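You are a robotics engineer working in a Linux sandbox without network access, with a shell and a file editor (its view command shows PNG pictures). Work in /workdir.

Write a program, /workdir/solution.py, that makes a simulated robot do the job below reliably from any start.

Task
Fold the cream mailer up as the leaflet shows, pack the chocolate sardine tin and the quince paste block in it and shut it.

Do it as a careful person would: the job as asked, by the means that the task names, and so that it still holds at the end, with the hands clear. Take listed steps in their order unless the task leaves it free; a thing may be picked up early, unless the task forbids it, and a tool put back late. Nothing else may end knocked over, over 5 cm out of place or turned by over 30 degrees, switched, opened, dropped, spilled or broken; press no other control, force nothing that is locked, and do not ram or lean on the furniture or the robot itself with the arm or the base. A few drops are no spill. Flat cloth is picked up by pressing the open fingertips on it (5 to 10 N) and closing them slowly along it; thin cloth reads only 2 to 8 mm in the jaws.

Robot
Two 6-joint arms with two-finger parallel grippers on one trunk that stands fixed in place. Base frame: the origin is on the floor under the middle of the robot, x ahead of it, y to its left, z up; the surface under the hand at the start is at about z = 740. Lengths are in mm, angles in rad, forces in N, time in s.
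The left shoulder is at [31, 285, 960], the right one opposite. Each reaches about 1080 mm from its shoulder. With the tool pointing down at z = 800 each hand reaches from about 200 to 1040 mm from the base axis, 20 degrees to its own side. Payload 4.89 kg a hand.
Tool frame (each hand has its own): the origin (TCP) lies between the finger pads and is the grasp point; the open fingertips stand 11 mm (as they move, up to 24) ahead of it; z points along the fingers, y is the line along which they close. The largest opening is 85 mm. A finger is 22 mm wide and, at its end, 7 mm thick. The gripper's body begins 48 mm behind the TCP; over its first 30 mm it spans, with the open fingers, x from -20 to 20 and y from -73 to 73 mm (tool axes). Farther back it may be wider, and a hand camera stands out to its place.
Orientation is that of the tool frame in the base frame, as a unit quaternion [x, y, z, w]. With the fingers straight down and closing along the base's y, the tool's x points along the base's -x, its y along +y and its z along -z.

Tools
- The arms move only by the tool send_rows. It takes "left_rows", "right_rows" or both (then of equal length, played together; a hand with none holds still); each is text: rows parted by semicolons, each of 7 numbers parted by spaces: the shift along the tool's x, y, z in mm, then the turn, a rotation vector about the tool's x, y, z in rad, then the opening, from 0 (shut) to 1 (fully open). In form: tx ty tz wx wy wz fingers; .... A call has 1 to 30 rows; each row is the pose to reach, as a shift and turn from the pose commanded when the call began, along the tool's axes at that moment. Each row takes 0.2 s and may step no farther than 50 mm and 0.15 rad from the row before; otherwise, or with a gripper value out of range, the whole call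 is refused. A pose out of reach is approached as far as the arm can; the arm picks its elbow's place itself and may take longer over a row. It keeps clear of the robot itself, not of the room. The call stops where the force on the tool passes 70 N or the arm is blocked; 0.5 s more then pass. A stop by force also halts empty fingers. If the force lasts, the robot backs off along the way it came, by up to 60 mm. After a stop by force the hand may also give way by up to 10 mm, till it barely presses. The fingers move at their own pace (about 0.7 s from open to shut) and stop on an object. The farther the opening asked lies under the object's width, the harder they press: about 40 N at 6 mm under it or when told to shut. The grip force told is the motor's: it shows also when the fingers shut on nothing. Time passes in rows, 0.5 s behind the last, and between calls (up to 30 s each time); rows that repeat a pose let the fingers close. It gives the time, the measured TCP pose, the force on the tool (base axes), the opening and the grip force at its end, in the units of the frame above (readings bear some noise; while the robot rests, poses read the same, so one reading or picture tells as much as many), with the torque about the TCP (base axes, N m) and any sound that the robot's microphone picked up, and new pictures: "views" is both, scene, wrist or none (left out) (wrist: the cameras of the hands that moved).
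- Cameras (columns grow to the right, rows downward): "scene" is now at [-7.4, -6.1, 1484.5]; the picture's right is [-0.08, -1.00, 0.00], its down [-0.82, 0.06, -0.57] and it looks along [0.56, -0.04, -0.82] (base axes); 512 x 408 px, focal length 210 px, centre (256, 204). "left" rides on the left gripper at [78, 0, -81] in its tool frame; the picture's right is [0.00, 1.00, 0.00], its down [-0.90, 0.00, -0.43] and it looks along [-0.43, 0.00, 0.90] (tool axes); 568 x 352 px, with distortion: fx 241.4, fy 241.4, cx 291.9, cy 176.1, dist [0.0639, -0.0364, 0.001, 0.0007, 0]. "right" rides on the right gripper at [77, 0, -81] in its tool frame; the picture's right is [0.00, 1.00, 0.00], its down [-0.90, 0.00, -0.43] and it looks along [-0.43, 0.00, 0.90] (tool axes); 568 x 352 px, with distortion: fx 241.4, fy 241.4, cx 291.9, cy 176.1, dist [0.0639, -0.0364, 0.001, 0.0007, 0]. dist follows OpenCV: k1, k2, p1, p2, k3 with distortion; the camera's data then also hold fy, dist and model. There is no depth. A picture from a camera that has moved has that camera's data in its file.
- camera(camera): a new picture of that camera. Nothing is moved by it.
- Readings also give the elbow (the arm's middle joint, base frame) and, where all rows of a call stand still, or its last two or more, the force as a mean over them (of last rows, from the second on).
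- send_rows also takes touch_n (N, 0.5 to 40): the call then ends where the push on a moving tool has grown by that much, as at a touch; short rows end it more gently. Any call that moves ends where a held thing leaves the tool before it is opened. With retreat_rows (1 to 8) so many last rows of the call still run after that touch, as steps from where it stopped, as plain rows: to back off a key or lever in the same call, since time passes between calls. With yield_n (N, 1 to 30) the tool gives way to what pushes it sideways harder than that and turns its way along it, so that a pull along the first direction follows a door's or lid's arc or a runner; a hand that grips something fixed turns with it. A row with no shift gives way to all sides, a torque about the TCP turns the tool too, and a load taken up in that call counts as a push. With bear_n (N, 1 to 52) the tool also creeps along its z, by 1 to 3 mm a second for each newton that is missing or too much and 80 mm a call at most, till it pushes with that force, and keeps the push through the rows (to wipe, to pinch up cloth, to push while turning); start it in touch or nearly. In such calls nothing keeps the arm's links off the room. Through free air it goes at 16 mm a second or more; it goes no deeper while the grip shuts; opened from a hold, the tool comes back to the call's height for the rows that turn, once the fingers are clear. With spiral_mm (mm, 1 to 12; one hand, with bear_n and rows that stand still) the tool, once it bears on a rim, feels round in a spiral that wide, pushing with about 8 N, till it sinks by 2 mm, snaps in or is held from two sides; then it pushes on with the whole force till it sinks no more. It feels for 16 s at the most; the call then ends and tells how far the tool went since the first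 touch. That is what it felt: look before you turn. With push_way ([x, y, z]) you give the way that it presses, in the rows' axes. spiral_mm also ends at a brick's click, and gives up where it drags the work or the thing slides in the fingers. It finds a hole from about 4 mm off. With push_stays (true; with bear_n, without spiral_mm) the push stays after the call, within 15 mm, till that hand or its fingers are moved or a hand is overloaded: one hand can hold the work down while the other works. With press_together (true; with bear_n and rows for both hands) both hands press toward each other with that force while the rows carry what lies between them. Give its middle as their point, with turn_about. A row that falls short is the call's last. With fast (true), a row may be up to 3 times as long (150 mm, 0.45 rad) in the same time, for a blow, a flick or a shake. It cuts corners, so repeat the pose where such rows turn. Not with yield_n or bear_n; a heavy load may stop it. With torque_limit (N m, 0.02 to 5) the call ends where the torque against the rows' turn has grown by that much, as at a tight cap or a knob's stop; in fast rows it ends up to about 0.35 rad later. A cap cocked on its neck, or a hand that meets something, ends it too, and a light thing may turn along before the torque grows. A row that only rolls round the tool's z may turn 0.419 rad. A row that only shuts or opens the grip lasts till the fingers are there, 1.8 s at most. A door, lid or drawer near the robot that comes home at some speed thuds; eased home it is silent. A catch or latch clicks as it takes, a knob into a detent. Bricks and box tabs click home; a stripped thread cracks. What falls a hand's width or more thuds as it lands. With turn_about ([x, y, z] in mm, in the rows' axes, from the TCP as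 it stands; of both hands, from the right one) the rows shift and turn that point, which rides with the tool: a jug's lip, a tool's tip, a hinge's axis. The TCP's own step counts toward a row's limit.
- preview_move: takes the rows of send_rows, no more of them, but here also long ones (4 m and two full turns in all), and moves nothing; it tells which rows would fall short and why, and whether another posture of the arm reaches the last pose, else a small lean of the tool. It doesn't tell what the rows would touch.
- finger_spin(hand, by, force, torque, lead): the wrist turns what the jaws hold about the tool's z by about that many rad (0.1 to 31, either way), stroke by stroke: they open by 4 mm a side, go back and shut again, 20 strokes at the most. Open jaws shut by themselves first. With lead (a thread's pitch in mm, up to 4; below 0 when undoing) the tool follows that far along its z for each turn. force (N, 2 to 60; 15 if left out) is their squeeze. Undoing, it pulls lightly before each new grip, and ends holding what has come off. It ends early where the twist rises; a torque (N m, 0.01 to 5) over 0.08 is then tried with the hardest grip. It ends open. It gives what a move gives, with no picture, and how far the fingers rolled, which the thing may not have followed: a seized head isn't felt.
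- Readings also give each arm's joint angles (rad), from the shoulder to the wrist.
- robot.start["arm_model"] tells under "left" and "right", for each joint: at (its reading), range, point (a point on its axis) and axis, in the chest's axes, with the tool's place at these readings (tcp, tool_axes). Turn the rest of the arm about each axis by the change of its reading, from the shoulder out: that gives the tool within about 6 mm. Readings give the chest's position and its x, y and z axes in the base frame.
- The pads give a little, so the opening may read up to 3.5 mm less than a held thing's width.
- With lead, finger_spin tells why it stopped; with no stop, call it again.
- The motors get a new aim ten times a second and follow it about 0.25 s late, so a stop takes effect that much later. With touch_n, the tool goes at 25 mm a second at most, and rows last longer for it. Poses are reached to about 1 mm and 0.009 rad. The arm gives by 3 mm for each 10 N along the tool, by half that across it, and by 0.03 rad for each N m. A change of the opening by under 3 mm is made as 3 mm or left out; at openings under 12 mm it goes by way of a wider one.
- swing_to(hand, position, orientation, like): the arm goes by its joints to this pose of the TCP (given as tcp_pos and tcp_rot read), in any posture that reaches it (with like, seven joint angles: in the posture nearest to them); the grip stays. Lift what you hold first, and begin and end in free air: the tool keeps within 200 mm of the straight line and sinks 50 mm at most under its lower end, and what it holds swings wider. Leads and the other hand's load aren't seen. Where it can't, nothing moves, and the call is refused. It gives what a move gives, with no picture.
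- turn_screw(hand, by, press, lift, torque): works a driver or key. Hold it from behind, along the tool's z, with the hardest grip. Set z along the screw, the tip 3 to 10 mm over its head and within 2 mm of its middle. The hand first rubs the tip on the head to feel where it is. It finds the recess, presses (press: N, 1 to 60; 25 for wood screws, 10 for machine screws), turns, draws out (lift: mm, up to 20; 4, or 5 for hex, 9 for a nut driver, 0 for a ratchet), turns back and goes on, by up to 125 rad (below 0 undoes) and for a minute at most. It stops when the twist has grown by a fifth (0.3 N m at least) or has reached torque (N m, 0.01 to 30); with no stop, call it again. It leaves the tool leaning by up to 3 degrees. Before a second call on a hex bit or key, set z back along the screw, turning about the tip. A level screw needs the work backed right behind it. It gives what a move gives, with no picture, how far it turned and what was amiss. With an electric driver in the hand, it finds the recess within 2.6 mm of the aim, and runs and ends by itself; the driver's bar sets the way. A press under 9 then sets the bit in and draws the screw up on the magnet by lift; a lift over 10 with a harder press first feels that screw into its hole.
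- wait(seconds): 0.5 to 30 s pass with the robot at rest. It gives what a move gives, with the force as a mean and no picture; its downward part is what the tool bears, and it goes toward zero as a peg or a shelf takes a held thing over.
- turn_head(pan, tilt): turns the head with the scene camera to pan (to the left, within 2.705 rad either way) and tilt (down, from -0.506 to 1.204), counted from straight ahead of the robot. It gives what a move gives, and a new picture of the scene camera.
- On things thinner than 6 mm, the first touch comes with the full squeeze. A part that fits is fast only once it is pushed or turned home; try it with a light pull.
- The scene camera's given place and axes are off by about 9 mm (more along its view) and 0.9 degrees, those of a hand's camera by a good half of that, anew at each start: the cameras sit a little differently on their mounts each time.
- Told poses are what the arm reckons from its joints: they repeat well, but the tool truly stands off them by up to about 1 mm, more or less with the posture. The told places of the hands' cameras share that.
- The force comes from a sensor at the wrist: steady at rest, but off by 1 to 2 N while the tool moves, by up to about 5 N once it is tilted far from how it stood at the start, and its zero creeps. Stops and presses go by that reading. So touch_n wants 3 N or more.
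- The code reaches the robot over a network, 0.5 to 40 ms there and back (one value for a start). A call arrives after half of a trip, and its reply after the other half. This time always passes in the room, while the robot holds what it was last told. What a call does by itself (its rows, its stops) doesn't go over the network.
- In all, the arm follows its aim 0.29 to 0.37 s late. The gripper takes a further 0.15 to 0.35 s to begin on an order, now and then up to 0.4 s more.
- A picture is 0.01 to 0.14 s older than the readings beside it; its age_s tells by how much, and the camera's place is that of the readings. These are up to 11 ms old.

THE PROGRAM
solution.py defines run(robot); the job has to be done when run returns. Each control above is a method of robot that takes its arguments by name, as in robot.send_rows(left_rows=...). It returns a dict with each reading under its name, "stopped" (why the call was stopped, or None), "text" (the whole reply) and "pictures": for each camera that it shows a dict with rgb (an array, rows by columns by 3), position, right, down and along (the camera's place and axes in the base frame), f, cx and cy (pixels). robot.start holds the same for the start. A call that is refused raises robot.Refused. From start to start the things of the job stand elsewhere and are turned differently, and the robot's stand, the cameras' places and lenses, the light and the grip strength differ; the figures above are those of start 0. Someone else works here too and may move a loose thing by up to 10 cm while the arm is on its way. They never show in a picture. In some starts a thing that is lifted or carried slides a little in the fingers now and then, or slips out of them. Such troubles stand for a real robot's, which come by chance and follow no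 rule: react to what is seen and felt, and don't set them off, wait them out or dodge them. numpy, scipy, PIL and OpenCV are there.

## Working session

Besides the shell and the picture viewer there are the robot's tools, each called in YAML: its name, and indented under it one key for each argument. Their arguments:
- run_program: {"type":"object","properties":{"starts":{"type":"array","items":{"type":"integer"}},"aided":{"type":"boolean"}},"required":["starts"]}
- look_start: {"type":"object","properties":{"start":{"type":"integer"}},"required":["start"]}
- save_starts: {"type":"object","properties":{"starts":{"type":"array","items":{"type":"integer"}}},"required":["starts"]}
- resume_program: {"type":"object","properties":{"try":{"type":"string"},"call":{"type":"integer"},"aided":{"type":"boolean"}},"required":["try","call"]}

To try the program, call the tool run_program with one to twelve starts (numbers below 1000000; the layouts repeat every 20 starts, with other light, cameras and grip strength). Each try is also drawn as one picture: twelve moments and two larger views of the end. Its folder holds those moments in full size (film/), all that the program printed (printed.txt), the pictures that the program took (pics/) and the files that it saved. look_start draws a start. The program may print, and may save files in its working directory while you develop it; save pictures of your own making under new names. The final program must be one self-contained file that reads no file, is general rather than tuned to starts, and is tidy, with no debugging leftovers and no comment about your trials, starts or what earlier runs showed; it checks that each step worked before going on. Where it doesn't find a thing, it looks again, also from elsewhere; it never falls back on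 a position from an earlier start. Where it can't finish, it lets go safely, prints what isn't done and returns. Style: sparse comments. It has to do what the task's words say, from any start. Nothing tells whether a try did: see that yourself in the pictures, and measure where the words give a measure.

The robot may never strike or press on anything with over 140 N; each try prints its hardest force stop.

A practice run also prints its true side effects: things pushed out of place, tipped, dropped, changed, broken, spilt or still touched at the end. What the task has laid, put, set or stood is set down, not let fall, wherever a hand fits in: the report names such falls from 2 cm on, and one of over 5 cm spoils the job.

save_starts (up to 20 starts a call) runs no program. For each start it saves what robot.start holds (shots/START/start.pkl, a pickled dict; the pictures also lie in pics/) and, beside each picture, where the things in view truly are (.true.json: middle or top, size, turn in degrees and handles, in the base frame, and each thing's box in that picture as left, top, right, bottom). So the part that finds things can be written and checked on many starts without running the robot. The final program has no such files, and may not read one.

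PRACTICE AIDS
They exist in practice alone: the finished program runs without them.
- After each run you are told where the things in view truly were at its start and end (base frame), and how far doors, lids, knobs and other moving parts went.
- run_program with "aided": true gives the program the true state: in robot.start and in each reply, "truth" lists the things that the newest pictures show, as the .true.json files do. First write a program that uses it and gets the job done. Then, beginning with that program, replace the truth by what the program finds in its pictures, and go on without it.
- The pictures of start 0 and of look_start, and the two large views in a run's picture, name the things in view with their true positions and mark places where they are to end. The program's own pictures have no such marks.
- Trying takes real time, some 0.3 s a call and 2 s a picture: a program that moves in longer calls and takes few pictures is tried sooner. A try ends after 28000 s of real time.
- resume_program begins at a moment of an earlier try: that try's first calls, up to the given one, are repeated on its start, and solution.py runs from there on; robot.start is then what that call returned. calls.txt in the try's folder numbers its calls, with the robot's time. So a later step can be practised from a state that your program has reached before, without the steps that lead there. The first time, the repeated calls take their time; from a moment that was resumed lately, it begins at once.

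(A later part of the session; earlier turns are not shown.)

```bash
cd /workdir; cat src/1_rig.py; cat dev/hook.py
```

```text
"""Folds the mailer from its flat blank, packs the quince block and the tin, and shuts the lid.

Card frame: origin on the table under the middle of the box's floor, x toward the lid, y to the left.
Lengths are in mm and angles in degrees; a crease's angle is 0 where the card lies flat.
"""
import contextlib
import re
from functools import partial

import cv2
import numpy as np
from scipy.optimize import least_squares
from scipy.spatial.distance import cdist
from scipy.spatial.transform import Rotation as Rot

TABLE = 740
SIDE = {'left': 1, 'right': -1}
HANDS = tuple(SIDE)
X, Y, Z = np.eye(3)
rad = np.radians


class Failed(Exception):
    pass


def unit(v):
    return np.asarray(v, float) / np.linalg.norm(v)


def ramp(v, a, b):
    return float(np.clip((v - a) / (b - a), 0, 1))


def turn(axis, angle):
    return cv2.Rodrigues(unit(axis) * rad(angle))[0]


# ---------------------------------------------------------------- moving

def hand(lean_x, lean_y, camera=180):
    """Fingers down, the wrist leaning toward +x and +y, the hand's camera at that bearing."""
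    down = turn(Z, camera) @ np.diag([1., -1, -1])
    lean = np.hypot(lean_x, lean_y)
    return turn([-lean_y, lean_x, 0], lean) @ down if lean else down


def tip_ahead(g):
    return 11 + 0.92 * (np.sqrt(57.15 ** 2 - (42.5 * g - 4.9) ** 2) - 43)


def rotation(a, b):
    return Rot.from_matrix(a[1].T @ b[1]).as_rotvec()


def rows_needed(a, b, step):
    height = a[0][2] + a[1][2, 2] * tip_ahead(a[2]) - TABLE
    sinking = (a[0][2] - b[0][2]) / max(11, height - 95)
    return int(max(np.linalg.norm(b[0] - a[0]) / step, np.linalg.norm(rotation(a, b)) / 0.14, sinking) - 1e-6) + 1


def between(a, b, k):
    return a[0] + (b[0] - a[0]) * k, a[1] @ Rot.from_rotvec(rotation(a, b) * k).as_matrix(), a[2] + (b[2] - a[2]) * k


def row_text(start, pose):
    return ' '.join('%.4f' % v for v in (*(pose[0] - start[0]) @ start[1], *rotation(start, pose), pose[2]))


def gripping(pose, g):
    return pose[0], pose[1], g


class Rig:
    """The robot and what it knows. A pose is (TCP, tool axes, opening) in the base frame."""

    def __init__(self, robot):
        self.robot, self.r = robot, robot.start
        self.cameras = {name: Camera() for name in ('scene', *HANDS)}
        self.state = {**dict.fromkeys(HINGES, 0), 'x': 500, 'y': 100, 'yaw': 0}
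        self.edge = self.clutter = self.carried = None
        self.views, self.pile, self.latched = [], np.zeros(3), set()
        self.clicks = self.attempt = 0
        self.aim = {h: self.measured(h, min(self.r[h + '_opening'] / 85, 1)) for h in HANDS}

    def measured(self, h, g):
        return np.array(self.r[h + '_tcp_pos']), Rot.from_quat(self.r[h + '_tcp_rot']).as_matrix(), g

    def frame(self):
        return np.array([self.state['x'], self.state['y'], TABLE]), turn(Z, self.state['yaw'])

    def at(self, tip, R, g=0):
        """The pose that puts the fingertips at this point of the card frame."""
        origin, M = self.frame()
        return origin + M @ (tip - R[:, 2] * tip_ahead(g)), M @ R, g

    def on_card(self, point):
        origin, M = self.frame()
        return (point - origin) @ M

    def tip(self, h):
        p, R, g = self.measured(h, self.aim[h][2])
        return self.on_card(p + R[:, 2] * tip_ahead(g))

    def force(self, h):
        return np.array(self.r.get(h + '_mean force', self.r[h + '_contact_force'])) @ self.frame()[1]

    def view(self, name):
        return View(self.r['pictures'][name], self.r, self.cameras[name])

    def call(self, control, **arguments):
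        try:
            self.r = getattr(self.robot, control)(**arguments)
        except self.robot.Refused as refusal:
            raise Failed(refusal)
        self.clicks += 'click' in self.r['text']

    def wait(self, seconds):
        self.call('wait', seconds=seconds)

    def move(self, step=45, rest=0, views='none', touch=None, **paths):
        """Takes each hand through its poses, slowly where it sinks near the work. Tells whether a touch ended it."""
        paths = {h: [p] if isinstance(p, tuple) else p for h, p in paths.items()}
        rows, last = [], dict(self.aim)
        for i in range(max(map(len, paths.values()))):
            goal, n = {h: p[min(i, len(p) - 1)] for h, p in paths.items()}, 2
            while n > 1:
                n = max(rows_needed(last[h], goal[h], step) for h in paths)
                last = {**last, **{h: between(last[h], goal[h], 1 / n) for h in paths}}
                rows.append(last)
        rows += [last] * rest
        while rows:
            n = next((i for i, row in enumerate(rows[:30]) if any(np.linalg.norm(rotation(self.aim[h], row[h])) > 2.6 for h in paths)), 30)
            texts = {h + '_rows': ';'.join(row_text(self.aim[h], row[h]) for row in rows[:n]) for h in paths}
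            self.call('send_rows', views='none' if rows[n:] else views, **texts, **({'touch_n': touch} if touch else {}))
            self.aim.update(rows[:n][-1])
            stopped, short = self.r['stopped'] or '', 'out of reach' in self.r['text']
            if stopped or short:
                self.aim.update({h: self.measured(h, self.aim[h][2]) for h in (HANDS if stopped else paths)})
                slipped = 'left the tool' in stopped
                if slipped and not self.carried:
                    # Card sliding out from between the fingers is part of the folding.
                    remaining = rows[int(re.search(r'\d+', stopped)[0]):] or [last]
                    return self.move(step, 0, views, touch, **{h: [row[h] for row in remaining] for h in HANDS})
                if short or slipped or not touch:
                    raise Failed(stopped or 'a pose is out of reach')
                return True
            rows = rows[n:]
        return False


# ---- development only
import pickle, time, sys
RESUME = globals().get('RESUME')
NAMES = {'front': 'front wall', 'back': 'back wall', 'lid': 'lid', 'tuck': 'tuck flap'}
for _h in HANDS:
    NAMES.update({_h + ' front ear': _h + ' front ear', _h + ' back ear': _h + ' back ear', _h + ' wing': _h + ' lid wing', _h + ' outer': _h + ' outer wall', _h + ' top': _h + ' wall top', _h + ' inner': _h + ' inner wall'})
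PIVOT = {'front wall': (-59, 0), 'back wall': (59, 0), 'left outer wall': (0, 93), 'right outer wall': (0, -93)}
DEV = dict(n=0, T={}, fresh=set(), k=0, t0=time.time(), notes=open('notes.txt', 'w'), matches=[])


def fmt(v, k=1):
    return '[' + ' '.join('%.*f' % (k, x) for x in v) + ']'


def short(k):
    return ''.join(w[0] for w in k.split()) if ' ' in k and 'wing' not in k else k.replace('left ', 'l').replace('right ', 'r')


def truth():
    T = DEV['T']
    if 'cream mailer' not in T:
        return None
    m = T['cream mailer']
    a, p = [(0, 0)], [m['centre'][:2]]
    for n, q in PIVOT.items():
        if 'cream mailer ' + n in DEV['fresh']:
            a.append(q); p.append(T['cream mailer ' + n]['pivot'][:2])
    a, p = np.array(a, float) @ [1, 1j], np.array(p) @ [1, 1j]
    w = ((p - p.mean()) * np.conj(a - a.mean())).sum() + 8000 * np.exp(1j * rad(m['yaw'] + 90))
    o = p.mean() - w / abs(w) * a.mean()
    return {**{k: T.get('cream mailer ' + v, {}).get('now', 0) for k, v in NAMES.items()}, 'x': o.real, 'y': o.imag, 'yaw': np.degrees(np.angle(w))}


def note(r):
    DEV['fresh'] = {t['name'] for t in r.get('truth') or []}
    DEV['T'].update({t['name']: t for t in r.get('truth') or []})


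_call, _look, _locate, _survey, _let_go, _calibrate, _run, _steps, _find = Rig.call, look, locate, survey, let_go, calibrate, run, steps, Item.find


def call(b, control, **k):
    _call(b, control, **k)
    DEV['n'] += 1
    note(b.r)
    f, T = sys._getframe(1), truth()
    while f.f_code.co_name in ('move', 'wait', 'go'):
        f = f.f_back
    line = '#%d %.0fs %s:%d ' % (DEV['n'], b.r['time'], f.f_code.co_name, f.f_lineno)
    line += ' '.join('%s%s w%.0f F%s' % (h[0].upper(), fmt(b.tip(h) + (tip_ahead(float(k[h + '_rows'].split()[-1])) - tip_ahead(b.aim[h][2])) * (b.measured(h, 0)[1][:, 2] @ b.frame()[1])), b.r[h + '_opening'], fmt(b.force(h), 0)) for h in HANDS if h + '_rows' in k)
    if T:
        line += ' M%s t%.0f ' % (fmt([T[q] - b.state[q] for q in PLACE]), DEV['T']['cream mailer']['tilt']) + ' '.join('%s=%.0f' % (short(q), T[q]) for q in HINGES if abs(T[q] - b.state[q]) > 4)
    line += ''.join(' | ' + l[:90] for l in b.r['text'].split('\n') if 'heard' in l or 'stopped' in l or 'reach' in l)
    print(line, file=DEV['notes'], flush=True)


def report(b, tag):
    DEV['k'] += 1
    T = truth()
    pickle.dump(dict(tag=tag, n=DEV['n'], r=dict(b.r), T=dict(DEV['T']), truth=T, rig={k: v for k, v in vars(b).items() if k not in ('robot', 'r', 'views', 'carried')},
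                     mounts={h: (c.mount, c.cream) for h, c in b.cameras.items()}, outcomes=DEV.get('outcomes'), before=DEV.get('before')) | {'rig': {k: v for k, v in vars(b).items() if k not in ('robot', 'r', 'views', 'carried', 'cameras')}}, open('look_%02d.pkl' % DEV['k'], 'wb'))
    keys = [k for k in HINGES if abs(b.state[k] - (DEV.get('before') or b.state)[k]) > 4]
    line = 'L%d #%d %.0fs %s m%s ' % (DEV['k'], DEV['n'], b.r['time'], tag, fmt(DEV['matches'][-4:], 2)) + ' '.join('%s=%.0f' % (short(k), b.state[k]) for k in keys)
    if T:
        line += ' err' + fmt([b.state[k] - T[k] for k in PLACE]) + ' '.join('%s%+.0f' % (short(k), b.state[k] - T[k]) for k in HINGES if abs(b.state[k] - T[k]) > 5)
    print(line, file=DEV['notes'], flush=True)
    if len(DEV['matches']) != 1 or DEV['matches'][0] < 0.6 or tag == DEV.get('tag') or DEV['k'] == 1 or T and max(abs(b.state[k] - T[k]) / (2.5 if k in PLACE else 8) for k in b.state) > 1:
        print(line)
    DEV['tag'] = tag
    DEV['matches'] = []


def look(b, outcomes):
    DEV['outcomes'], DEV['before'] = outcomes, dict(b.state)
    try:
        _look(b, outcomes)
    finally:
        report(b, DEV.get('step', ''))


def locate(views, guess, loose, reach):
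    r = _locate(views, guess, loose, reach)
    if DEV.get('views') is not views:
        DEV['views'], DEV['best'] = views, -1e9
        DEV['matches'].append(0)
    if r[0] * r[1] > DEV['best']:
        DEV['best'], DEV['matches'][-1] = r[0] * r[1], r[1]
    return r


def calibrate(*a):
    DEV['matches'].append(_calibrate(*a))
    return DEV['matches'][-1]


def let_go(b):
    print('#%d failed: %s' % (DEV['n'], str(sys.exc_info()[1])[:110]))
    _let_go(b)


def survey(b):
    note(b.r)
    if RESUME:
        d = pickle.load(open(RESUME[0], 'rb'))
        vars(b).update(d['rig'])
        for h, (mount, cream) in d['mounts'].items():
            b.cameras[h].mount, b.cameras[h].cream = mount, cream
        b.views, DEV['n'] = hand_views([d['r']], b.cameras), d['n']
        return
    _survey(b)
    report(b, 'survey %s edge %.0f/%.1f' % (fmt([b.state[k] for k in PLACE], 0), b.edge[0][0], b.edge[1]))


def steps(b):
    def named(what, act):
        DEV['step'] = '-'.join(w for w in what.split()[:4] if w != 'the')
        act()
    all_steps = [(what, partial(named, what, act), done, outcomes) for what, act, done, outcomes in _steps(b)]
    return all_steps[RESUME[1]:RESUME[2]] if RESUME else all_steps[:globals().get('UNTIL')]


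def find(item, view, z):
    p = _find(item, view, z)
    t = DEV['T'].get(item.name)
    print('  find', item.name[:6], None if p is None else fmt(p), fmt(t['centre']) + ' %.0f' % t['yaw'] if t else '', file=DEV['notes'], flush=True)
    return p


def run(robot):
    _run(robot)
    print('real %.0f' % (time.time() - DEV['t0']))


Rig.call, Item.find = call, find
```

```bash
cd /workdir; sed -n 1,420p src/3_job.py
```

```text
# ---------------------------------------------------------------- finding the card

def lookout(b, h, z=300):
    s = SIDE[h]
    return b.at([-10, 140 * s, z], hand(0, 8 * s, 180 - 90 * s), 1)


def aside(b, h, z=190):
    s = SIDE[h]
    return b.at([30, 220 * s, z], hand(8, 15 * s, 180 - 45 * s))


def survey(b):
    """Finds the flat card, the table's edge and what else stands there."""
    views = [b.view('scene')]
    for pan in (0.2, 0.6, -0.2):
        b.state = search(views, b.state, 300, 72, 15)
        origin, M = b.frame()
        middle, readings = origin + 60 * M[:, 0], []
        b.cameras.update({h: Camera() for h in HANDS})
        for x, y, lean_x, lean_y, camera in ((0, 190, 0, 8, -90), (-90, 135, 12, 4, 0), (-60, 140, 0, 8, 90)):
            poses = {h: (middle + [x, y * s, 320], hand(lean_x, lean_y * s, 180 - camera * s), 1) for h, s in SIDE.items()}
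            with contextlib.suppress(Failed):
                b.move(**poses, rest=2, views='wrist')
                readings.append(b.r)
        views = hand_views(readings, b.cameras)
        if views:
            b.state = search(views, b.state)
            if calibrate(readings, b.cameras, b.state) > 0.6:
                b.views = hand_views(readings, b.cameras)
                b.edge = table_edge(b.views, b.state)
                b.clutter = clutter(b.views, b.edge[0])
                return
        b.call('turn_head', pan=pan, tilt=0.95)
        views = views[-2:] + [b.view('scene')]
    raise Failed('the flat mailer is not to be seen')


def locked(h):
    """The creases that stand square once this side's tabs are in their slots."""
    return ['front', 'back'] + [h + ' ' + name for name in ('front ear', 'back ear', 'outer', 'top', 'inner')]


def look(b, outcomes):
    """Finds the card again, with its creases near the likeliest of these outcomes or as they were."""
    walls = () if b.latched else ('front', 'back')
    loose = [name for name in HINGES if name in (*walls, 'lid') or any(name in o for o in outcomes)]
    sightings = []
    for z, reach in ((300, 120), (260, 120), (400, 240), (320, 120)):
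        b.move(**{h: lookout(b, h, z) for h in HANDS}, rest=2, views='wrist')
        b.views = hand_views([b.r], b.cameras)
        _, match, state = max((locate(b.views, {**b.state, **o}, loose, reach) for o in (*outcomes, {})), key=lambda r: r[0] * r[1])
        moved = np.hypot(state['x'] - b.state['x'], state['y'] - b.state['y']) > 30
        sightings.append((match - 0.2 * moved, state))
        if sightings[-1][0] > 0.57:
            break
        if match > 0.45:
            b.state.update({k: state[k] for k in PLACE})
    match, state = max(sightings, key=lambda r: r[0])
    if match < 0.42:
        raise Failed('the mailer is not to be seen')
    b.latched = {h for h in b.latched if state[h + ' outer'] > 78}
    b.state = {**state, **{name: 90 for h in b.latched for name in locked(h)}}


# ---------------------------------------------------------------- holding the card

class Crease:
    """A crease through a point. Its panel lies along `flat` at 0 degrees and along `up` at 90."""

    def __init__(self, point, flat, up):
        self.point, self.flat, self.up = np.array(point, float), flat, up

    def along(self, a):
        return self.flat * np.cos(rad(a)) + self.up * np.sin(rad(a))

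    def behind(self, a, r, R, gap=0):
        """Where the shut fingertips push the panel to this angle, r from the crease."""
        ahead = self.along(a + 90)
        return self.point + r * self.along(a) - (1.5 + gap + half_width(R, ahead)) * ahead


def half_width(R, way):
    return 11 * abs(way @ R[:, 0]) + 6.5 * abs(way @ R[:, 1])


def press(b, h, point, R, newtons, way_in, **other):
    """Pins the card down with the shut fingertips."""
    p = np.array(point, float)
    b.move(**{h: [b.at(p + d, R) for d in (way_in, 12 * Z)]}, **other, rest=1)
    zero = b.force(h)[2]
    p[2] -= newtons / 6
    b.move(**{h: b.at(p, R)}, step=4.5, rest=1)
    if b.force(h)[2] - zero < 3:
        raise Failed('there is nothing to press on')
    p[2] -= np.clip((newtons - b.force(h)[2] + zero) / 2.7, -3, 8)
    b.move(**{h: b.at(p, R)}, step=3, rest=1)


def press_floor(b, h, x, y, R, **other):
    press(b, h, (x, y, 2), R, 42, 108 * Z, **other)


def press_left_wall(b):
    press(b, 'left', (-5, 97.5, 70.5), hand(0, 25, 90), 30, [0, 60, 70])


def release(b, h, **other):
    p, R, g = b.aim[h]
    p = p + (b.r[h + '_tcp_pos'][2] + 3 - p[2]) * Z
    b.move(**{h: [(p, R, g), (p + 40 * Z, R, g), (p + 40 * Z - 75 * R[:, 2], R, g)]}, **other)


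def pinch(b, h, tip, R, g, **other):
    pose = gripping(b.at(tip, R), g)
    b.move(**{h: [drawn_back(pose, 80), pose, gripping(pose, 0)]}, **other)
    if not 1.5 < b.r[h + '_opening'] < 9:
        raise Failed('the card is not between the fingers')


def unpinch(b, h, tip, R, g):
    pose = gripping(b.at(tip, R), g)
    b.move(**{h: [gripping(pose, 0), pose]})
    b.move(**{h: drawn_back(pose, 80)})


def drawn_back(pose, by):
    return pose[0] - by * pose[1][:, 2], pose[1], pose[2]


def on_front(wall, down=0):
    R = turn(Y, wall - 90)
    return [-59, -25, 1.5 - down] + 34 * R @ Z, R @ hand(0, -22, 270)


def take_front(b, wall, **other):
    pinch(b, 'right', *on_front(b.state['front']), 0.5, **other)
    b.move(right=[b.at(*on_front(wall)), b.at(*on_front(wall, 5))], step=3)


def leave_front(b):
    unpinch(b, 'right', *on_front(90), 0.4)


def let_go(b):
    """Sets down what is carried, frees the card and takes both hands up."""
    if b.carried:
        with contextlib.suppress(Failed):
            set_down(b, b.tip('right')[2] + 5)
    for h in HANDS:
        p, R, g = b.aim[h] = b.measured(h, b.aim[h][2])
        if b.tip(h)[2] < 270:
            free = p, R, min((b.r[h + '_opening'] + 14) / 85, 1) if b.r[h + '_opening'] > 1.5 else g
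            out = p + 80 * unit(Z / 2 - R[:, 2])
            for pose in (free, (out, *free[1:]), (out + max(TABLE + 230 - out[2], 0) * Z, *free[1:])):
                with contextlib.suppress(Failed):
                    b.move(**{h: pose}, step=20)
    b.carried = None


# ---------------------------------------------------------------- front and back walls

def behind_edge(b):
    point, yaw = b.edge
    return (b.frame()[0] - point) @ turn(Z, yaw)[:, 0]


def squared(b):
    return behind_edge(b) < 111 and abs(b.state['yaw'] - b.edge[1]) < 5


def square_up(b):
    """Pushes the card by its side flaps till it lies square and its front flap juts over the table's edge."""
    start, margin = np.array([b.state[k] for k in PLACE]), behind_edge(b)
    wanted = np.clip(400 + 0.6 * max(start[1] - 200, 0) - start[0] + margin, 73, 104)
    flaps = np.array([(x, -y, 0) for x in (-56, -28, 0, 28, 56) for y in (170, 205, 238)] + [(x, -144, 0) for x in (-110, 110, 178, 213)])
    others = np.vstack([b.clutter[b.on_card(b.clutter)[:, 1] < -150], [0, 0, 0]])

    def place(k, left):
        return start + k * np.array([min(wanted - margin, -6), left, b.edge[1] - start[2]])

    def room(k, left):
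        x, y, yaw = place(k, left)
        return cdist((flaps @ turn(Z, yaw).T)[:, :2] + [x, y], others[:, :2]).min()

    left = next((d for d in range(0, 70, 10) if all(room(k, d) > min(room(0, 0) - 3 + 45 * k, 40) for k in np.linspace(0, 1, 9))), 70)
    spot = {'left': np.array([67, 180, 0]), 'right': np.array([71.5, -151.5, 0])}

    def tips(*stations):
        return {h: [b.at(spot[h] + [9 * off, 7 * s * off, z + level[h]], hand(0, 0)) for off, z in stations] for h, s in SIDE.items()}

    level = dict.fromkeys(HANDS, 0)
    b.move(**tips((1, 130), (1, 60)), rest=2, views='wrist')
    if adjust(hand_views([b.r], b.cameras), dict(b.state), (4, 3)) < 0.35:
        raise Failed('the mailer has been moved')
    b.move(**tips((1, 12), (1, 5)), rest=1)
    b.move(**tips((1, -1.5)), step=3, rest=2)
    floor = {h: b.tip(h)[2] for h in HANDS}
    level = dict(floor)
    b.move(**tips((1, 3.2), (0.6, 1.2), (0, 1.2)), rest=1)
    strokes = int(abs(place(1, 0) - start) @ [1, 0, 3] / 55) + 1
    for stroke in range(strokes):
        paths = {h: [] for h in HANDS}
        for h in HANDS:
            level[h] += 0.7 * np.clip(floor[h] + 1.2 - b.tip(h)[2], -1, 1)
        for k in (stroke + np.linspace(0.2, 1, 5)) / strokes:
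            b.state.update(zip(PLACE, place(k, left)))
            for h, poses in tips((0, 1.2)).items():
                paths[h] += poses
        b.move(**paths)
    b.move(**tips((0.3, 2.2), (1, 130)))


def front_wall(b):
    if not squared(b):
        return square_up(b)
    crease, R = Crease([-59, -38, 1.5], -X, Z), hand(-8, -6)
    b.move(right=b.at([-150, -68, 110], R), left=b.at([25, 30, 110], hand(18, 22)))
    press_floor(b, 'left', 22, 5, hand(18, 22), right=[b.at([-148, -38, 50], R), b.at([-143, -38, -11], R)])
    zero, p = b.force('right'), np.array([-142., -38, -11])
    while p[0] < -128 and (push := (zero - b.force('right'))[0]) < 5:
        p[0] += 1.5 if push < 1.5 else 0.7
        b.move(right=b.at(p, R))
    to_edge, path = (crease.point + 69 * crease.flat - p) @ R, []
    for a in np.r_[2, 5, 9, np.linspace(14, 139, 18), 142]:
        R = hand(-8 - 17 * ramp(a, 5, 60), -6 - 6 * ramp(a, 20, 75))
        lifting = crease.point + (69 - 1.5 * ramp(a, 0, 20)) * crease.along(a) - R @ to_edge
        path.append(b.at(lifting + (crease.behind(a, 55, R, -1) - lifting) * ramp(a, 50, 72), R))
    b.move(right=path[:5])
    b.move(right=path[5:], rest=2)
    b.wait(5)
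    b.move(right=path[:11:-2])
    release(b, 'left', right=b.at([-120, -30, 110], hand(-15, -12)))


WING_EDGE, WING_OUT = np.array([229.3, 99.6, 0]), unit([0.947, 0.321, 0])


def at_wing(lean):
    return turn(Y, lean) @ hand(0, 0, 109 - 19 * ramp(lean, 10, 45))


def feel_wing(b, R):
    """Creeps up to the left wing's edge, just clear of the table, till it pushes against it. Gives the tip's place."""
    def go(*tips, **options):
        b.move(left=[b.at(tip, R) for tip in tips], **options)

    edge = WING_EDGE + half_width(R, WING_OUT) * WING_OUT
    go(edge + 12 * WING_OUT + 15 * Z, edge + 6 * WING_OUT + 5 * Z, rest=2)
    zero = b.force('left')
    go(edge + 6 * WING_OUT - 1.5 * Z, step=3, rest=2)
    floor = b.tip('left')[2]
    for _ in range(4):
        p = edge + 6 * WING_OUT + (floor + 0.8) * Z
        go(b.tip('left') + 3 * Z, p + 5 * WING_OUT + Z, p + 5 * WING_OUT, p + 2.5 * WING_OUT, p, rest=1)
        for _ in range(14):
            height, push = b.tip('left')[2] - floor, (b.force('left') - zero) @ WING_OUT
            if push > 2 and height > 1.5:
                break
            if push > 5:
                return p
            p[2] += 0.7 * np.clip(0.15 - height, -0.8, 0.4)
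            p -= WING_OUT * (2 if (p - edge) @ WING_OUT > 2.5 else 1.2 if push < 1.5 else min(1.2, (6 - push) / 4 + 0.2))
            go(p, rest=1)
    raise Failed("the wing's edge was not felt")


def break_lid(b):
    """Bends the lid up by its edge, so that it stays a finger's width off the table."""
    R0 = at_wing(-2)
    crease, path = Crease(feel_wing(b, R0) - 6.5 * WING_OUT - 170 * X + 1.2 * Z, X, Z), []
    for a in np.degrees(np.r_[1, 2, 3.5, 5.5, 8, 12:110:6] / 170):
        R = at_wing(-2 + 47 * ramp(a, 8, 32))
        r = 170 - 0.8 * ramp(a, 0, 0.7) - 6 * ramp(a, 3, 36) ** 1.4
        path.append(b.at(crease.point + r * crease.along(a) - 1.2 * crease.along(a + 90) + 6.5 * R @ R0.T @ WING_OUT, R))
    b.move(left=path, rest=3)
    b.move(left=[b.at([232, 101, 75], at_wing(35)), b.at([255, 105, 30], at_wing(22))])


def back_wall(b):
    """Scoops the lid up by its wing, then pushes the wall itself well past upright."""
    press_floor(b, 'right', -15, 20, hand(-22, -13), left=[b.at(tip, at_wing(-2)) for tip in ([190, 170, 190], [248, 106, 30])])
    if 2 * b.state['back'] + b.state['lid'] < 25:
        break_lid(b)
    crease = Crease([59, WING_EDGE[1], 1.5], X, Z)
    path = [b.at(WING_EDGE + d, at_wing(22)) for d in ([17, 3, 6], [7, 0, 4], [2, 0, 4])]
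    for a in np.r_[1, 2.7, 5.4, 8.8, 12.9, np.linspace(17.6, 78, 10)]:
        R = at_wing(22 + 28 * ramp(a, 0, 17.6))
        edge = crease.point + (166.3 - 12 * ramp(a, 1.7, 44)) * crease.along(a) + 4 * crease.along(a + 90)
        path.append(b.at(edge + 6.5 * R[:, 1] * np.sign(R[0, 1]), R))
    b.move(left=path)
    crease, R = Crease([59, 30, 1.5], X, Z), hand(52, 10, 90)
    b.move(left=b.at(crease.behind(78, 105, R) + 15 * Y, R), step=15)
    b.move(left=[b.at(crease.behind(74, 69, R), R), b.at(crease.behind(78, 53, R), R)], step=15)
    path = [b.at(crease.behind(a, 53, R), R) for a in np.r_[54:139:7, 143, 148, 153, 158, 162, 166, 170]]
    b.move(left=path[4:], rest=2)
    b.wait(5)
    b.move(left=path[::-2])
    b.move(left=[b.at([165, 40, 90], R), b.at([185, 190, 150], hand(25, 10, 90)), b.at([110, 240, 190], hand(10, 10, 110))])
    release(b, 'right')


# ---------------------------------------------------------------- ears and side walls

# The ear's angle, then the hand's lean in x, its lean outward, its camera's turn inward and the height of its tip.
BACK_EAR = [(-78, 46, 30, 20, 26), (-45, 38, 48, 5, 24), (-15, 28, 52, 15, 24), (25, 9, 48, 30, 24), (90, 2, 36, 30, 26), (160, -7, 34, 15, 26)]
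FRONT_EAR = {'left': [(-45, 17, 20, 30, 48), (0, 16, 30, 30, 36), (35, 13, 31, 25, 29), (90, 6, 30, 15, 27), (135, 6, 34, 5, 27), (160, 12, 36, 0, 26)],
             'right': [(-45, -3, 28, 20, 28), (0, -5, 36, 20, 20), (35, -3, 36, 20, 20), (90, 4, 34, 15, 24), (135, 6, 34, 5, 27), (160, 12, 36, 0, 26)]}


def keyed(keys, a):
    keys = np.array(keys, float)
    return [np.interp(a, keys[:, 0], column) for column in keys.T[1:]]


def overfold(b, h, pose):
    """Pushes a small flap on from behind to 160 degrees, from where it springs back to 90."""
    b.move(**{h: [pose(a) for a in np.linspace(22, 160, 12)]}, rest=3)
    b.wait(4)
    b.move(**{h: [pose(a) for a in (135, 110, 85, 75)] + [pose(70, [0, 70 * SIDE[h], 25])]})


def ear(b, h, end, wall):
    s, keys = SIDE[h], BACK_EAR if end > 0 else FRONT_EAR[h]
    foot, first = Crease([59 * end, 90 * s, 1.5], end * X, Z), keys[0][0]

    def pose(a, shift=0):
        lean_x, lean_y, camera, height = keyed(keys, a)
        R = hand(lean_x, lean_y * s, 180 - camera * s)
        crease = Crease(foot.point + height * foot.along(wall), s * Y, foot.along(wall + 90))
        return b.at(crease.behind(a, 42 - 5 * ramp(a, 20, 90), R) + shift, R)

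    way_in = ([55, 75 * s, 50], [30, 15 * s, 10]) if end > 0 else ([25, 45 * s, 60], [0, 0, 52])
    b.move(**{h: [pose(first, shift) for shift in (*way_in, 0)]})
    b.move(**{h: [pose(a) for a in np.linspace(first, 10, 8)[1:]]})
    overfold(b, h, pose)


def ears(b, h):
    if h == 'right':
        press_floor(b, 'left', 0, 35, hand(5, 22), right=aside(b, h, 120))
    else:
        take_front(b, 88, left=aside(b, h))
    if b.state[h + ' back ear'] < 75:
        ear(b, h, 1, np.clip(b.state['back'] - 2, 70, 90))
    if b.state[h + ' front ear'] < 75:
        ear(b, h, -1, np.clip(b.state['front'] - 3, 70, 90) if h == 'right' else 88)
    if h == 'right':
        release(b, 'left', right=aside(b, h))
    else:
        b.move(left=aside(b, h))
        leave_front(b)


def break_sides(b):
    """Rolls the box to either side, so that the table bends each side flap a little way up."""
    take_front(b, 90, left=b.at([70, 210, 400], hand(0, 10, 140)))
    tip, R = on_front(90)
    b.move(right=b.at(tip, R))
    for s in (1, -1):
        pivot = np.array([0, 93 * s, 1.5])
        path = [b.at(pivot + turn(X, -a * s) @ (tip - pivot) + (1 + a / 4.5) * Z, turn(X, -a * s) @ R) for a in range(0, 41, 5)]
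        b.move(right=path, rest=4)
        b.move(right=path[::-1] + [b.at(tip, R)])
    b.move(right=b.at(*on_front(91, 5)), step=3)


def raise_lid(b):
    """Bends the lid forward, so that its weight no longer pulls the back wall out."""
    def pose(a, shift=0):
        k = ramp(a, 15, 100)
        R = hand(42 - 20 * k, 55 - 8 * k, 165)
        return b.at(Crease([61, 125, 70], X, Z).behind(a, 66, R) + shift, R)

    break_sides(b)
    b.move(left=[aside(b, 'left'), pose(12, [20, 90, 45]), pose(12, [10, 30, 0]), pose(12)])
    b.move(left=[pose(a) for a in np.linspace(25, 108, 8)], rest=3)
    b.wait(3)
    b.move(left=[pose(a) for a in np.linspace(108, 30, 5)])
    b.move(left=[pose(35, [0, 90, 45]), aside(b, 'left')])
    leave_front(b)


def standing(b, h):
    return b.state[h + ' outer'] > 80 and b.state[h + ' top'] + b.state[h + ' inner'] > 160


def roll_over(b, h):
    """Raises the side flap, rolls it over the ears with one finger and squeezes its tabs into their slots."""
    s, clicks = SIDE[h], b.clicks

    def go(*poses, **options):
        b.move(**{h: list(poses)}, **options)

    def pose(y, z, lean, w=0, finger=1):
        R = hand(0, lean * s)
        return b.at([0, y * s, z] + finger * s * w / 2 * R[:, 1], R, w / 85)

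    def arc(z, r, a, behind):
        return [93, z] + turn(Z, a)[:2, :2] @ [r, -behind]

    def astride(gap, z, lean, play=-1.7):
        w = (gap + 44 * np.sin(rad(lean))) / np.cos(rad(lean))
        return gripping(pose(94.5 - gap, z, -lean, w), max(w + play, 0) / 85)

    if b.state[h + ' top'] + b.state[h + ' inner'] < 45:
        go(pose(255, 100, 30), pose(250, 14, 34), pose(235, 13, 36), pose(222, 13, 40))
        lift = [pose(*arc(1.5, 124, a, 7), 40) for a in (11, 16, 24, 33, 42, 51, 60)]
        go(*lift, *(pose(*arc(1.5, 122, 60 + 6 * k, 8), 40 - 3 * k, 62 * k / 6) for k in range(1, 7)), rest=2)
        path = [pose(*arc(70.5, 50 + 5 * k, 90 + 90 * k, 8 - 6.5 * ramp(k, 0.2, 0.8)), 22 - 7 * k, 62) for k in np.linspace(0.2, 1, 9)]
    else:
        angles = np.linspace(np.clip(b.state[h + ' outer'] - 12, 25, 78), 90, 8)
        path = [pose(*arc(1.5, 54, a, 1.5), 15 + 0.8 * (90 - a), 62, -1) for a in angles]
        go(drawn_back(path[0], 90), path[0])
    go(*path, pose(36, 62, 13, 62), pose(35, 52, 10, 62), pose(34, 42, 6, 62), pose(34, 32, 3, 62))
    go(astride(55, 20, 4), *(astride(gap, 17, 12) for gap in (41, 36, 31, 27, 23, 19, 16)), rest=2)
    for lean, z, rest in ((12, 16, 3), (15, 14, 1), (18, 12, 1), (21, 10.5, 1), (24, 9, 1)):
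        go(gripping(astride(9.5, z, lean), 0), rest=rest)
        if b.clicks > clicks:
```

```bash
cd /workdir; sed -n 420,663p src/3_job.py
```

```text
        if b.clicks > clicks:
            break
    go(astride(9.5, z + 3, lean, 14), rest=2)
    go(astride(9.5, 95, lean, 14))
    if b.clicks > clicks or standing(b, h):
        go(*(pose(87, z, 0) for z in (100, 100, 78)))
        go(pose(87, 64.5, 0), step=3, rest=2)
        go(pose(87, 115, 0))
        b.latched.add(h)
        b.state.update(dict.fromkeys(locked(h), 90))


def side_wall(b, h):
    if b.state[h + ' outer'] < 30 and b.attempt and not b.latched:
        break_sides(b)
    elif h == 'left':
        take_front(b, 91, left=aside(b, h))
    else:
        b.move(right=aside(b, h))
        press_left_wall(b)
    roll_over(b, h)
    if h == 'left':
        leave_front(b)
    else:
        release(b, 'left')


# ---------------------------------------------------------------- packing

def in_box(b, item):
    """The item's corners in the card frame, if it is seen in the box."""
    places = [p for view in b.views if (p := item.find(view, TABLE + LAYER[item][1])) is not None]
    bodies = [b.on_card(item.body(p)) for p in places]
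    return next((body for body in bodies if (abs(body.mean(0)[:2]) < [60, 90]).all()), None)


def packed(b, item):
    body = in_box(b, item)
    if body is None:
        return False
    b.pile = body.mean(0)
    return body[:, 0].min() > LAYER[item][3] and abs(body[:, 1]).max() < 80


def seek(b, item):
    for x, y in ((0, -340), (0, -60), (50, -560), (220, -340)):
        with contextlib.suppress(Failed):
            b.move(right=b.at([x, y, 290], hand(0, 0), 1), rest=2, views='wrist')
            place = item.find(b.view('right'), TABLE + 6)
            if place is not None:
                return place
    raise Failed('the %s is not to be seen' % item.name)


def grasp(b, item):
    def pose(height, g=(item.width + 20) / 85):
        R = hand(0, 0, (place[3] - 100) % 180 + 100)
        return np.r_[place[:2], TABLE + height] - tip_ahead(item.width / 85) * R[:, 2], R, g

    place = seek(b, item)
    boxed = (abs(b.on_card(place[:3])[:2]) < [75, 110]).all()
    for height in (170, *[100 if boxed else 58] * 4):
        b.move(right=pose(height), rest=2, views='wrist')
        before, place = place, item.find(b.view('right'), place[2])
        if place is None:
            raise Failed('the %s is no longer there' % item.name)
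        if height < 170 and np.linalg.norm(place[:2] - before[:2]) < 6:
            break
    foot = place[2] - TABLE
    height = foot + 8 if boxed else 11 + 0.55 * np.clip(foot, 0, 8)
    if b.move(right=pose(height), step=5, touch=10):
        raise Failed('something is in the way of the fingers')
    b.move(right=pose(height, (item.width - 6) / 85), rest=2)
    if abs(b.r['right_opening'] - item.width) > 3.5:
        raise Failed('the %s is not in the fingers' % item.name)
    b.carried = item
    return boxed


def set_down(b, most):
    p, R, g = b.aim['right']
    b.move(right=(p - most * Z, R, g), step=3, touch=4)
    b.move(right=gripping(b.aim['right'], (b.carried.width + 8) / 85))
    b.carried = None


def pack(b, item):
    x, foot, camera, _ = LAYER[item]
    boxed = grasp(b, item)
    spot, R = np.array([x, np.clip(b.pile[1], -15, 15) if item is TIN else 0, 0]), hand(0, 0, camera)

    def over(point):
        return gripping(b.at(point, R, item.width / 85), b.aim['right'][2])

    p, held, g = b.aim['right']
    up = [(p + (95 - b.tip('right')[2]) * Z, held, g)] if boxed else [(p + 32 * Z, held, g), over([-15, -185, 48]), over([-15, -175, 95])]
    b.move(right=up, step=30)
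    b.move(right=over(spot + 95 * Z), step=30, rest=2, views='both')
    place = item.find(b.view('right'), TABLE + 87)
    if place is not None:
        slid = (b.on_card(place[:3]) - spot) @ R[:, 0]
        spot = spot - np.clip(slid, -30, 30) * R[:, 0]
    b.move(right=[over(spot + 95 * Z), over(spot + (foot + 22) * Z)])
    set_down(b, 22)
    p, R, g = b.aim['right']
    b.move(right=(p + 130 * Z, R, g))


# Where an item goes: x and the height of its foot, the camera's bearing, and the least x that leaves the tuck room.
LAYER = {QUINCE: (4, 3, 180, -52), TIN: (-5, 24, 270, -46)}


# ---------------------------------------------------------------- the lid

LID, LID_LENGTH = Crease([59, 0, 70.5], -X, Z), 114.5
WING = [(-14, 28, 45, 10), (25, 15, 45, 20), (90, 2, 38, 20), (160, -12, 34, 5)]


def lid_open(b):
    return 180 - b.state['back'] - b.state['lid']


def on_tuck(h, lid, tuck, down=0):
    s = SIDE[h]
    tip = LID.point + 30 * s * Y + (LID_LENGTH - down) * LID.along(lid) + 29 * LID.along(lid - tuck)
    return tip, turn(Y, lid - tuck - 90) @ hand(0, 25 * s, 180 - 90 * s)


def take_tuck(b, h, **other):
    pinch(b, h, *on_tuck(h, lid_open(b), b.state['tuck']), 0.6, **other)
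    b.move(**{h: b.at(*on_tuck(h, lid_open(b), b.state['tuck'], 4))}, step=3)


def wing(b, h):
    s, lid, holder = SIDE[h], lid_open(b), HANDS[h == 'left']
    crease = Crease(LID.point + 82.5 * s * Y + 62 * LID.along(lid), s * Y, LID.along(lid - 90))

    def pose(a, shift=0):
        lean_x, lean_y, camera = keyed(WING, a)
        R = turn(Y, lid - 102) @ hand(lean_x, lean_y * s, 180 - camera * s)
        return b.at(crease.behind(a, 42, R) + shift, R)

    take_tuck(b, holder, **{h: aside(b, h)})
    b.move(**{h: [pose(-14, [15, 70 * s, 45]), pose(-14, [12, 25 * s, 5]), pose(-14)]})
    b.move(**{h: [pose(-6), pose(3), pose(12)]})
    overfold(b, h, pose)
    unpinch(b, holder, *on_tuck(holder, lid, 0), 0.55)


def tuck(b):
    take_tuck(b, 'right')
    press_left_wall(b)
    keys = [(lid_open(b), b.state['tuck']), (120, 25), (140, 50), (145, 80), (145, 115)]
    b.move(right=[b.at(*on_tuck('right', *k)) for pair in zip(keys, keys[1:]) for k in np.linspace(*pair, 5)[1:]], rest=2)
    b.wait(3)
    b.move(right=[b.at(*on_tuck('right', *k)) for k in np.linspace(keys[-1], (95, 62), 8)[1:]])
    unpinch(b, 'right', *on_tuck('right', 100, 60), 0.55)
    release(b, 'left')


def lower_lid(b):
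    def pose(a, r=90):
        R = hand(12 - 12 * ramp(a, 90, 40), -22, 200)
        return b.at(Crease(LID.point - 20 * Y, X, Z).behind(180 - a, r, R), R)

    b.move(right=[b.at([40, -90, 270], hand(0, -22, 220)), pose(122, 160), pose(128)])
    b.move(right=[pose(a) for a in np.linspace(120, 26, 14)], rest=2)
    b.wait(3)
    b.move(right=[pose(a) for a in np.linspace(36, 80, 5)] + [pose(80, 170)])


def shut(b):
    """One finger lowers the lid while the other bends the tuck in behind the front wall."""
    def pose(lid, lean, w=39, r=82):
        R = turn(Y, lean) @ hand(0, -14, 270)
        rear = LID.point - 15 * Y + r * LID.along(lid) + 1.5 * LID.along(lid + 90) + 2.7 * LID.along(90 + lean)
        return b.at(rear - R[:, 1] * np.sign(R[0, 1]) * w / 2, R, w / 85)

    press_left_wall(b)
    if lid_open(b) > 72:
        lower_lid(b)
    b.move(right=[pose(85, 35, 60, 135), pose(85, 38, 60, 95)])
    b.move(right=[pose(a, min(38, a - 31), 60) for a in np.linspace(75, 50, 5)])
    b.move(right=[pose(50 - 5 * k, 19 - 31 * k, 60 - 21 * k) for k in np.linspace(0.15, 1, 6)], rest=2)
    b.move(right=[pose(a, a - 57) for a in (41, 37, 34, 31, 28, 25, 22)], rest=1)
    b.move(right=[pose(22 - 8 * k, -35 + 47 * k) for k in np.linspace(0.1, 1, 7)], rest=1)
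    b.move(right=[pose(a, 12) for a in (10, 6, 3, 1, 0, -1, -2, -3, -4)], rest=2)
    b.wait(5)
    b.move(right=[pose(a, 12) for a in (0, 5, 10, 15)] + [aside(b, 'right')])
    release(b, 'left')


# ---------------------------------------------------------------- the job

def steps(b):
    """What is to be done, how, how to tell that it is done, and the crease angles that a go at it may leave."""
    def at_least(least, *names):
        return lambda: all(b.state[name] >= least for name in names)

    yield 'lay the card at the edge of the table', lambda: square_up(b), lambda: squared(b), []
    yield 'fold the front wall', lambda: front_wall(b), at_least(66, 'front'), [{'front': 81}]
    yield 'fold the back wall', lambda: back_wall(b), at_least(70, 'back'), [
        {'back': 86, 'lid': -38, 'left back ear': -40, 'right back ear': -40}, {'back': 25, 'lid': 15}]
    for h in HANDS[::-1]:
        pair = h + ' back ear', h + ' front ear'
        yield 'fold the %s ears in' % h, partial(ears, b, h), at_least(75, *pair), [dict.fromkeys(pair, 90), {pair[0]: 90}, {pair[1]: 90}]
    yield 'set the walls upright', lambda: raise_lid(b), lambda: b.state['back'] >= 83 and b.state['lid'] > -28, [
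        {'front': 90, 'back': 90, 'lid': -14, 'left outer': 11, 'right outer': 11}]
    for h in HANDS:
        flap = h + ' outer', h + ' top', h + ' inner'
        yield 'roll the %s wall over' % h, partial(side_wall, b, h), lambda h=h: h in b.latched, [
            dict(zip(flap, angles)) for angles in ((90, 90, 90), (48, 48, 65), (45, 3, 3))]
    for item in (QUINCE, TIN):
        yield 'pack the ' + item.name, partial(pack, b, item), partial(packed, b, item), []
    for h in HANDS[::-1]:
        yield 'fold the %s wing' % h, partial(wing, b, h), at_least(80, h + ' wing'), [{h + ' wing': 93}]
    yield 'fold the tuck', lambda: tuck(b), at_least(48, 'tuck'), [{'tuck': 60}]
    yield 'shut the lid', lambda: shut(b), at_least(88, 'lid'), [{'lid': 90, 'tuck': 88}, {'lid': 45, 'tuck': 62}]


def carry_out(b, act, done, outcomes):
    for b.attempt in range(5):
        if done():
            return
        try:
            act()
        except Failed:
            let_go(b)
        look(b, outcomes)
    if not done():
        raise Failed('it did not work in five goes')


def run(robot):
    b = Rig(robot)
    left = list(steps(b))
    try:
        survey(b)
        while left:
            carry_out(b, *left[0][1:])
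            left.pop(0)
    except Failed as failure:
        let_go(b)
        print('Not done: %s. (%s)' % ('; '.join(step[0] for step in left), failure))
```

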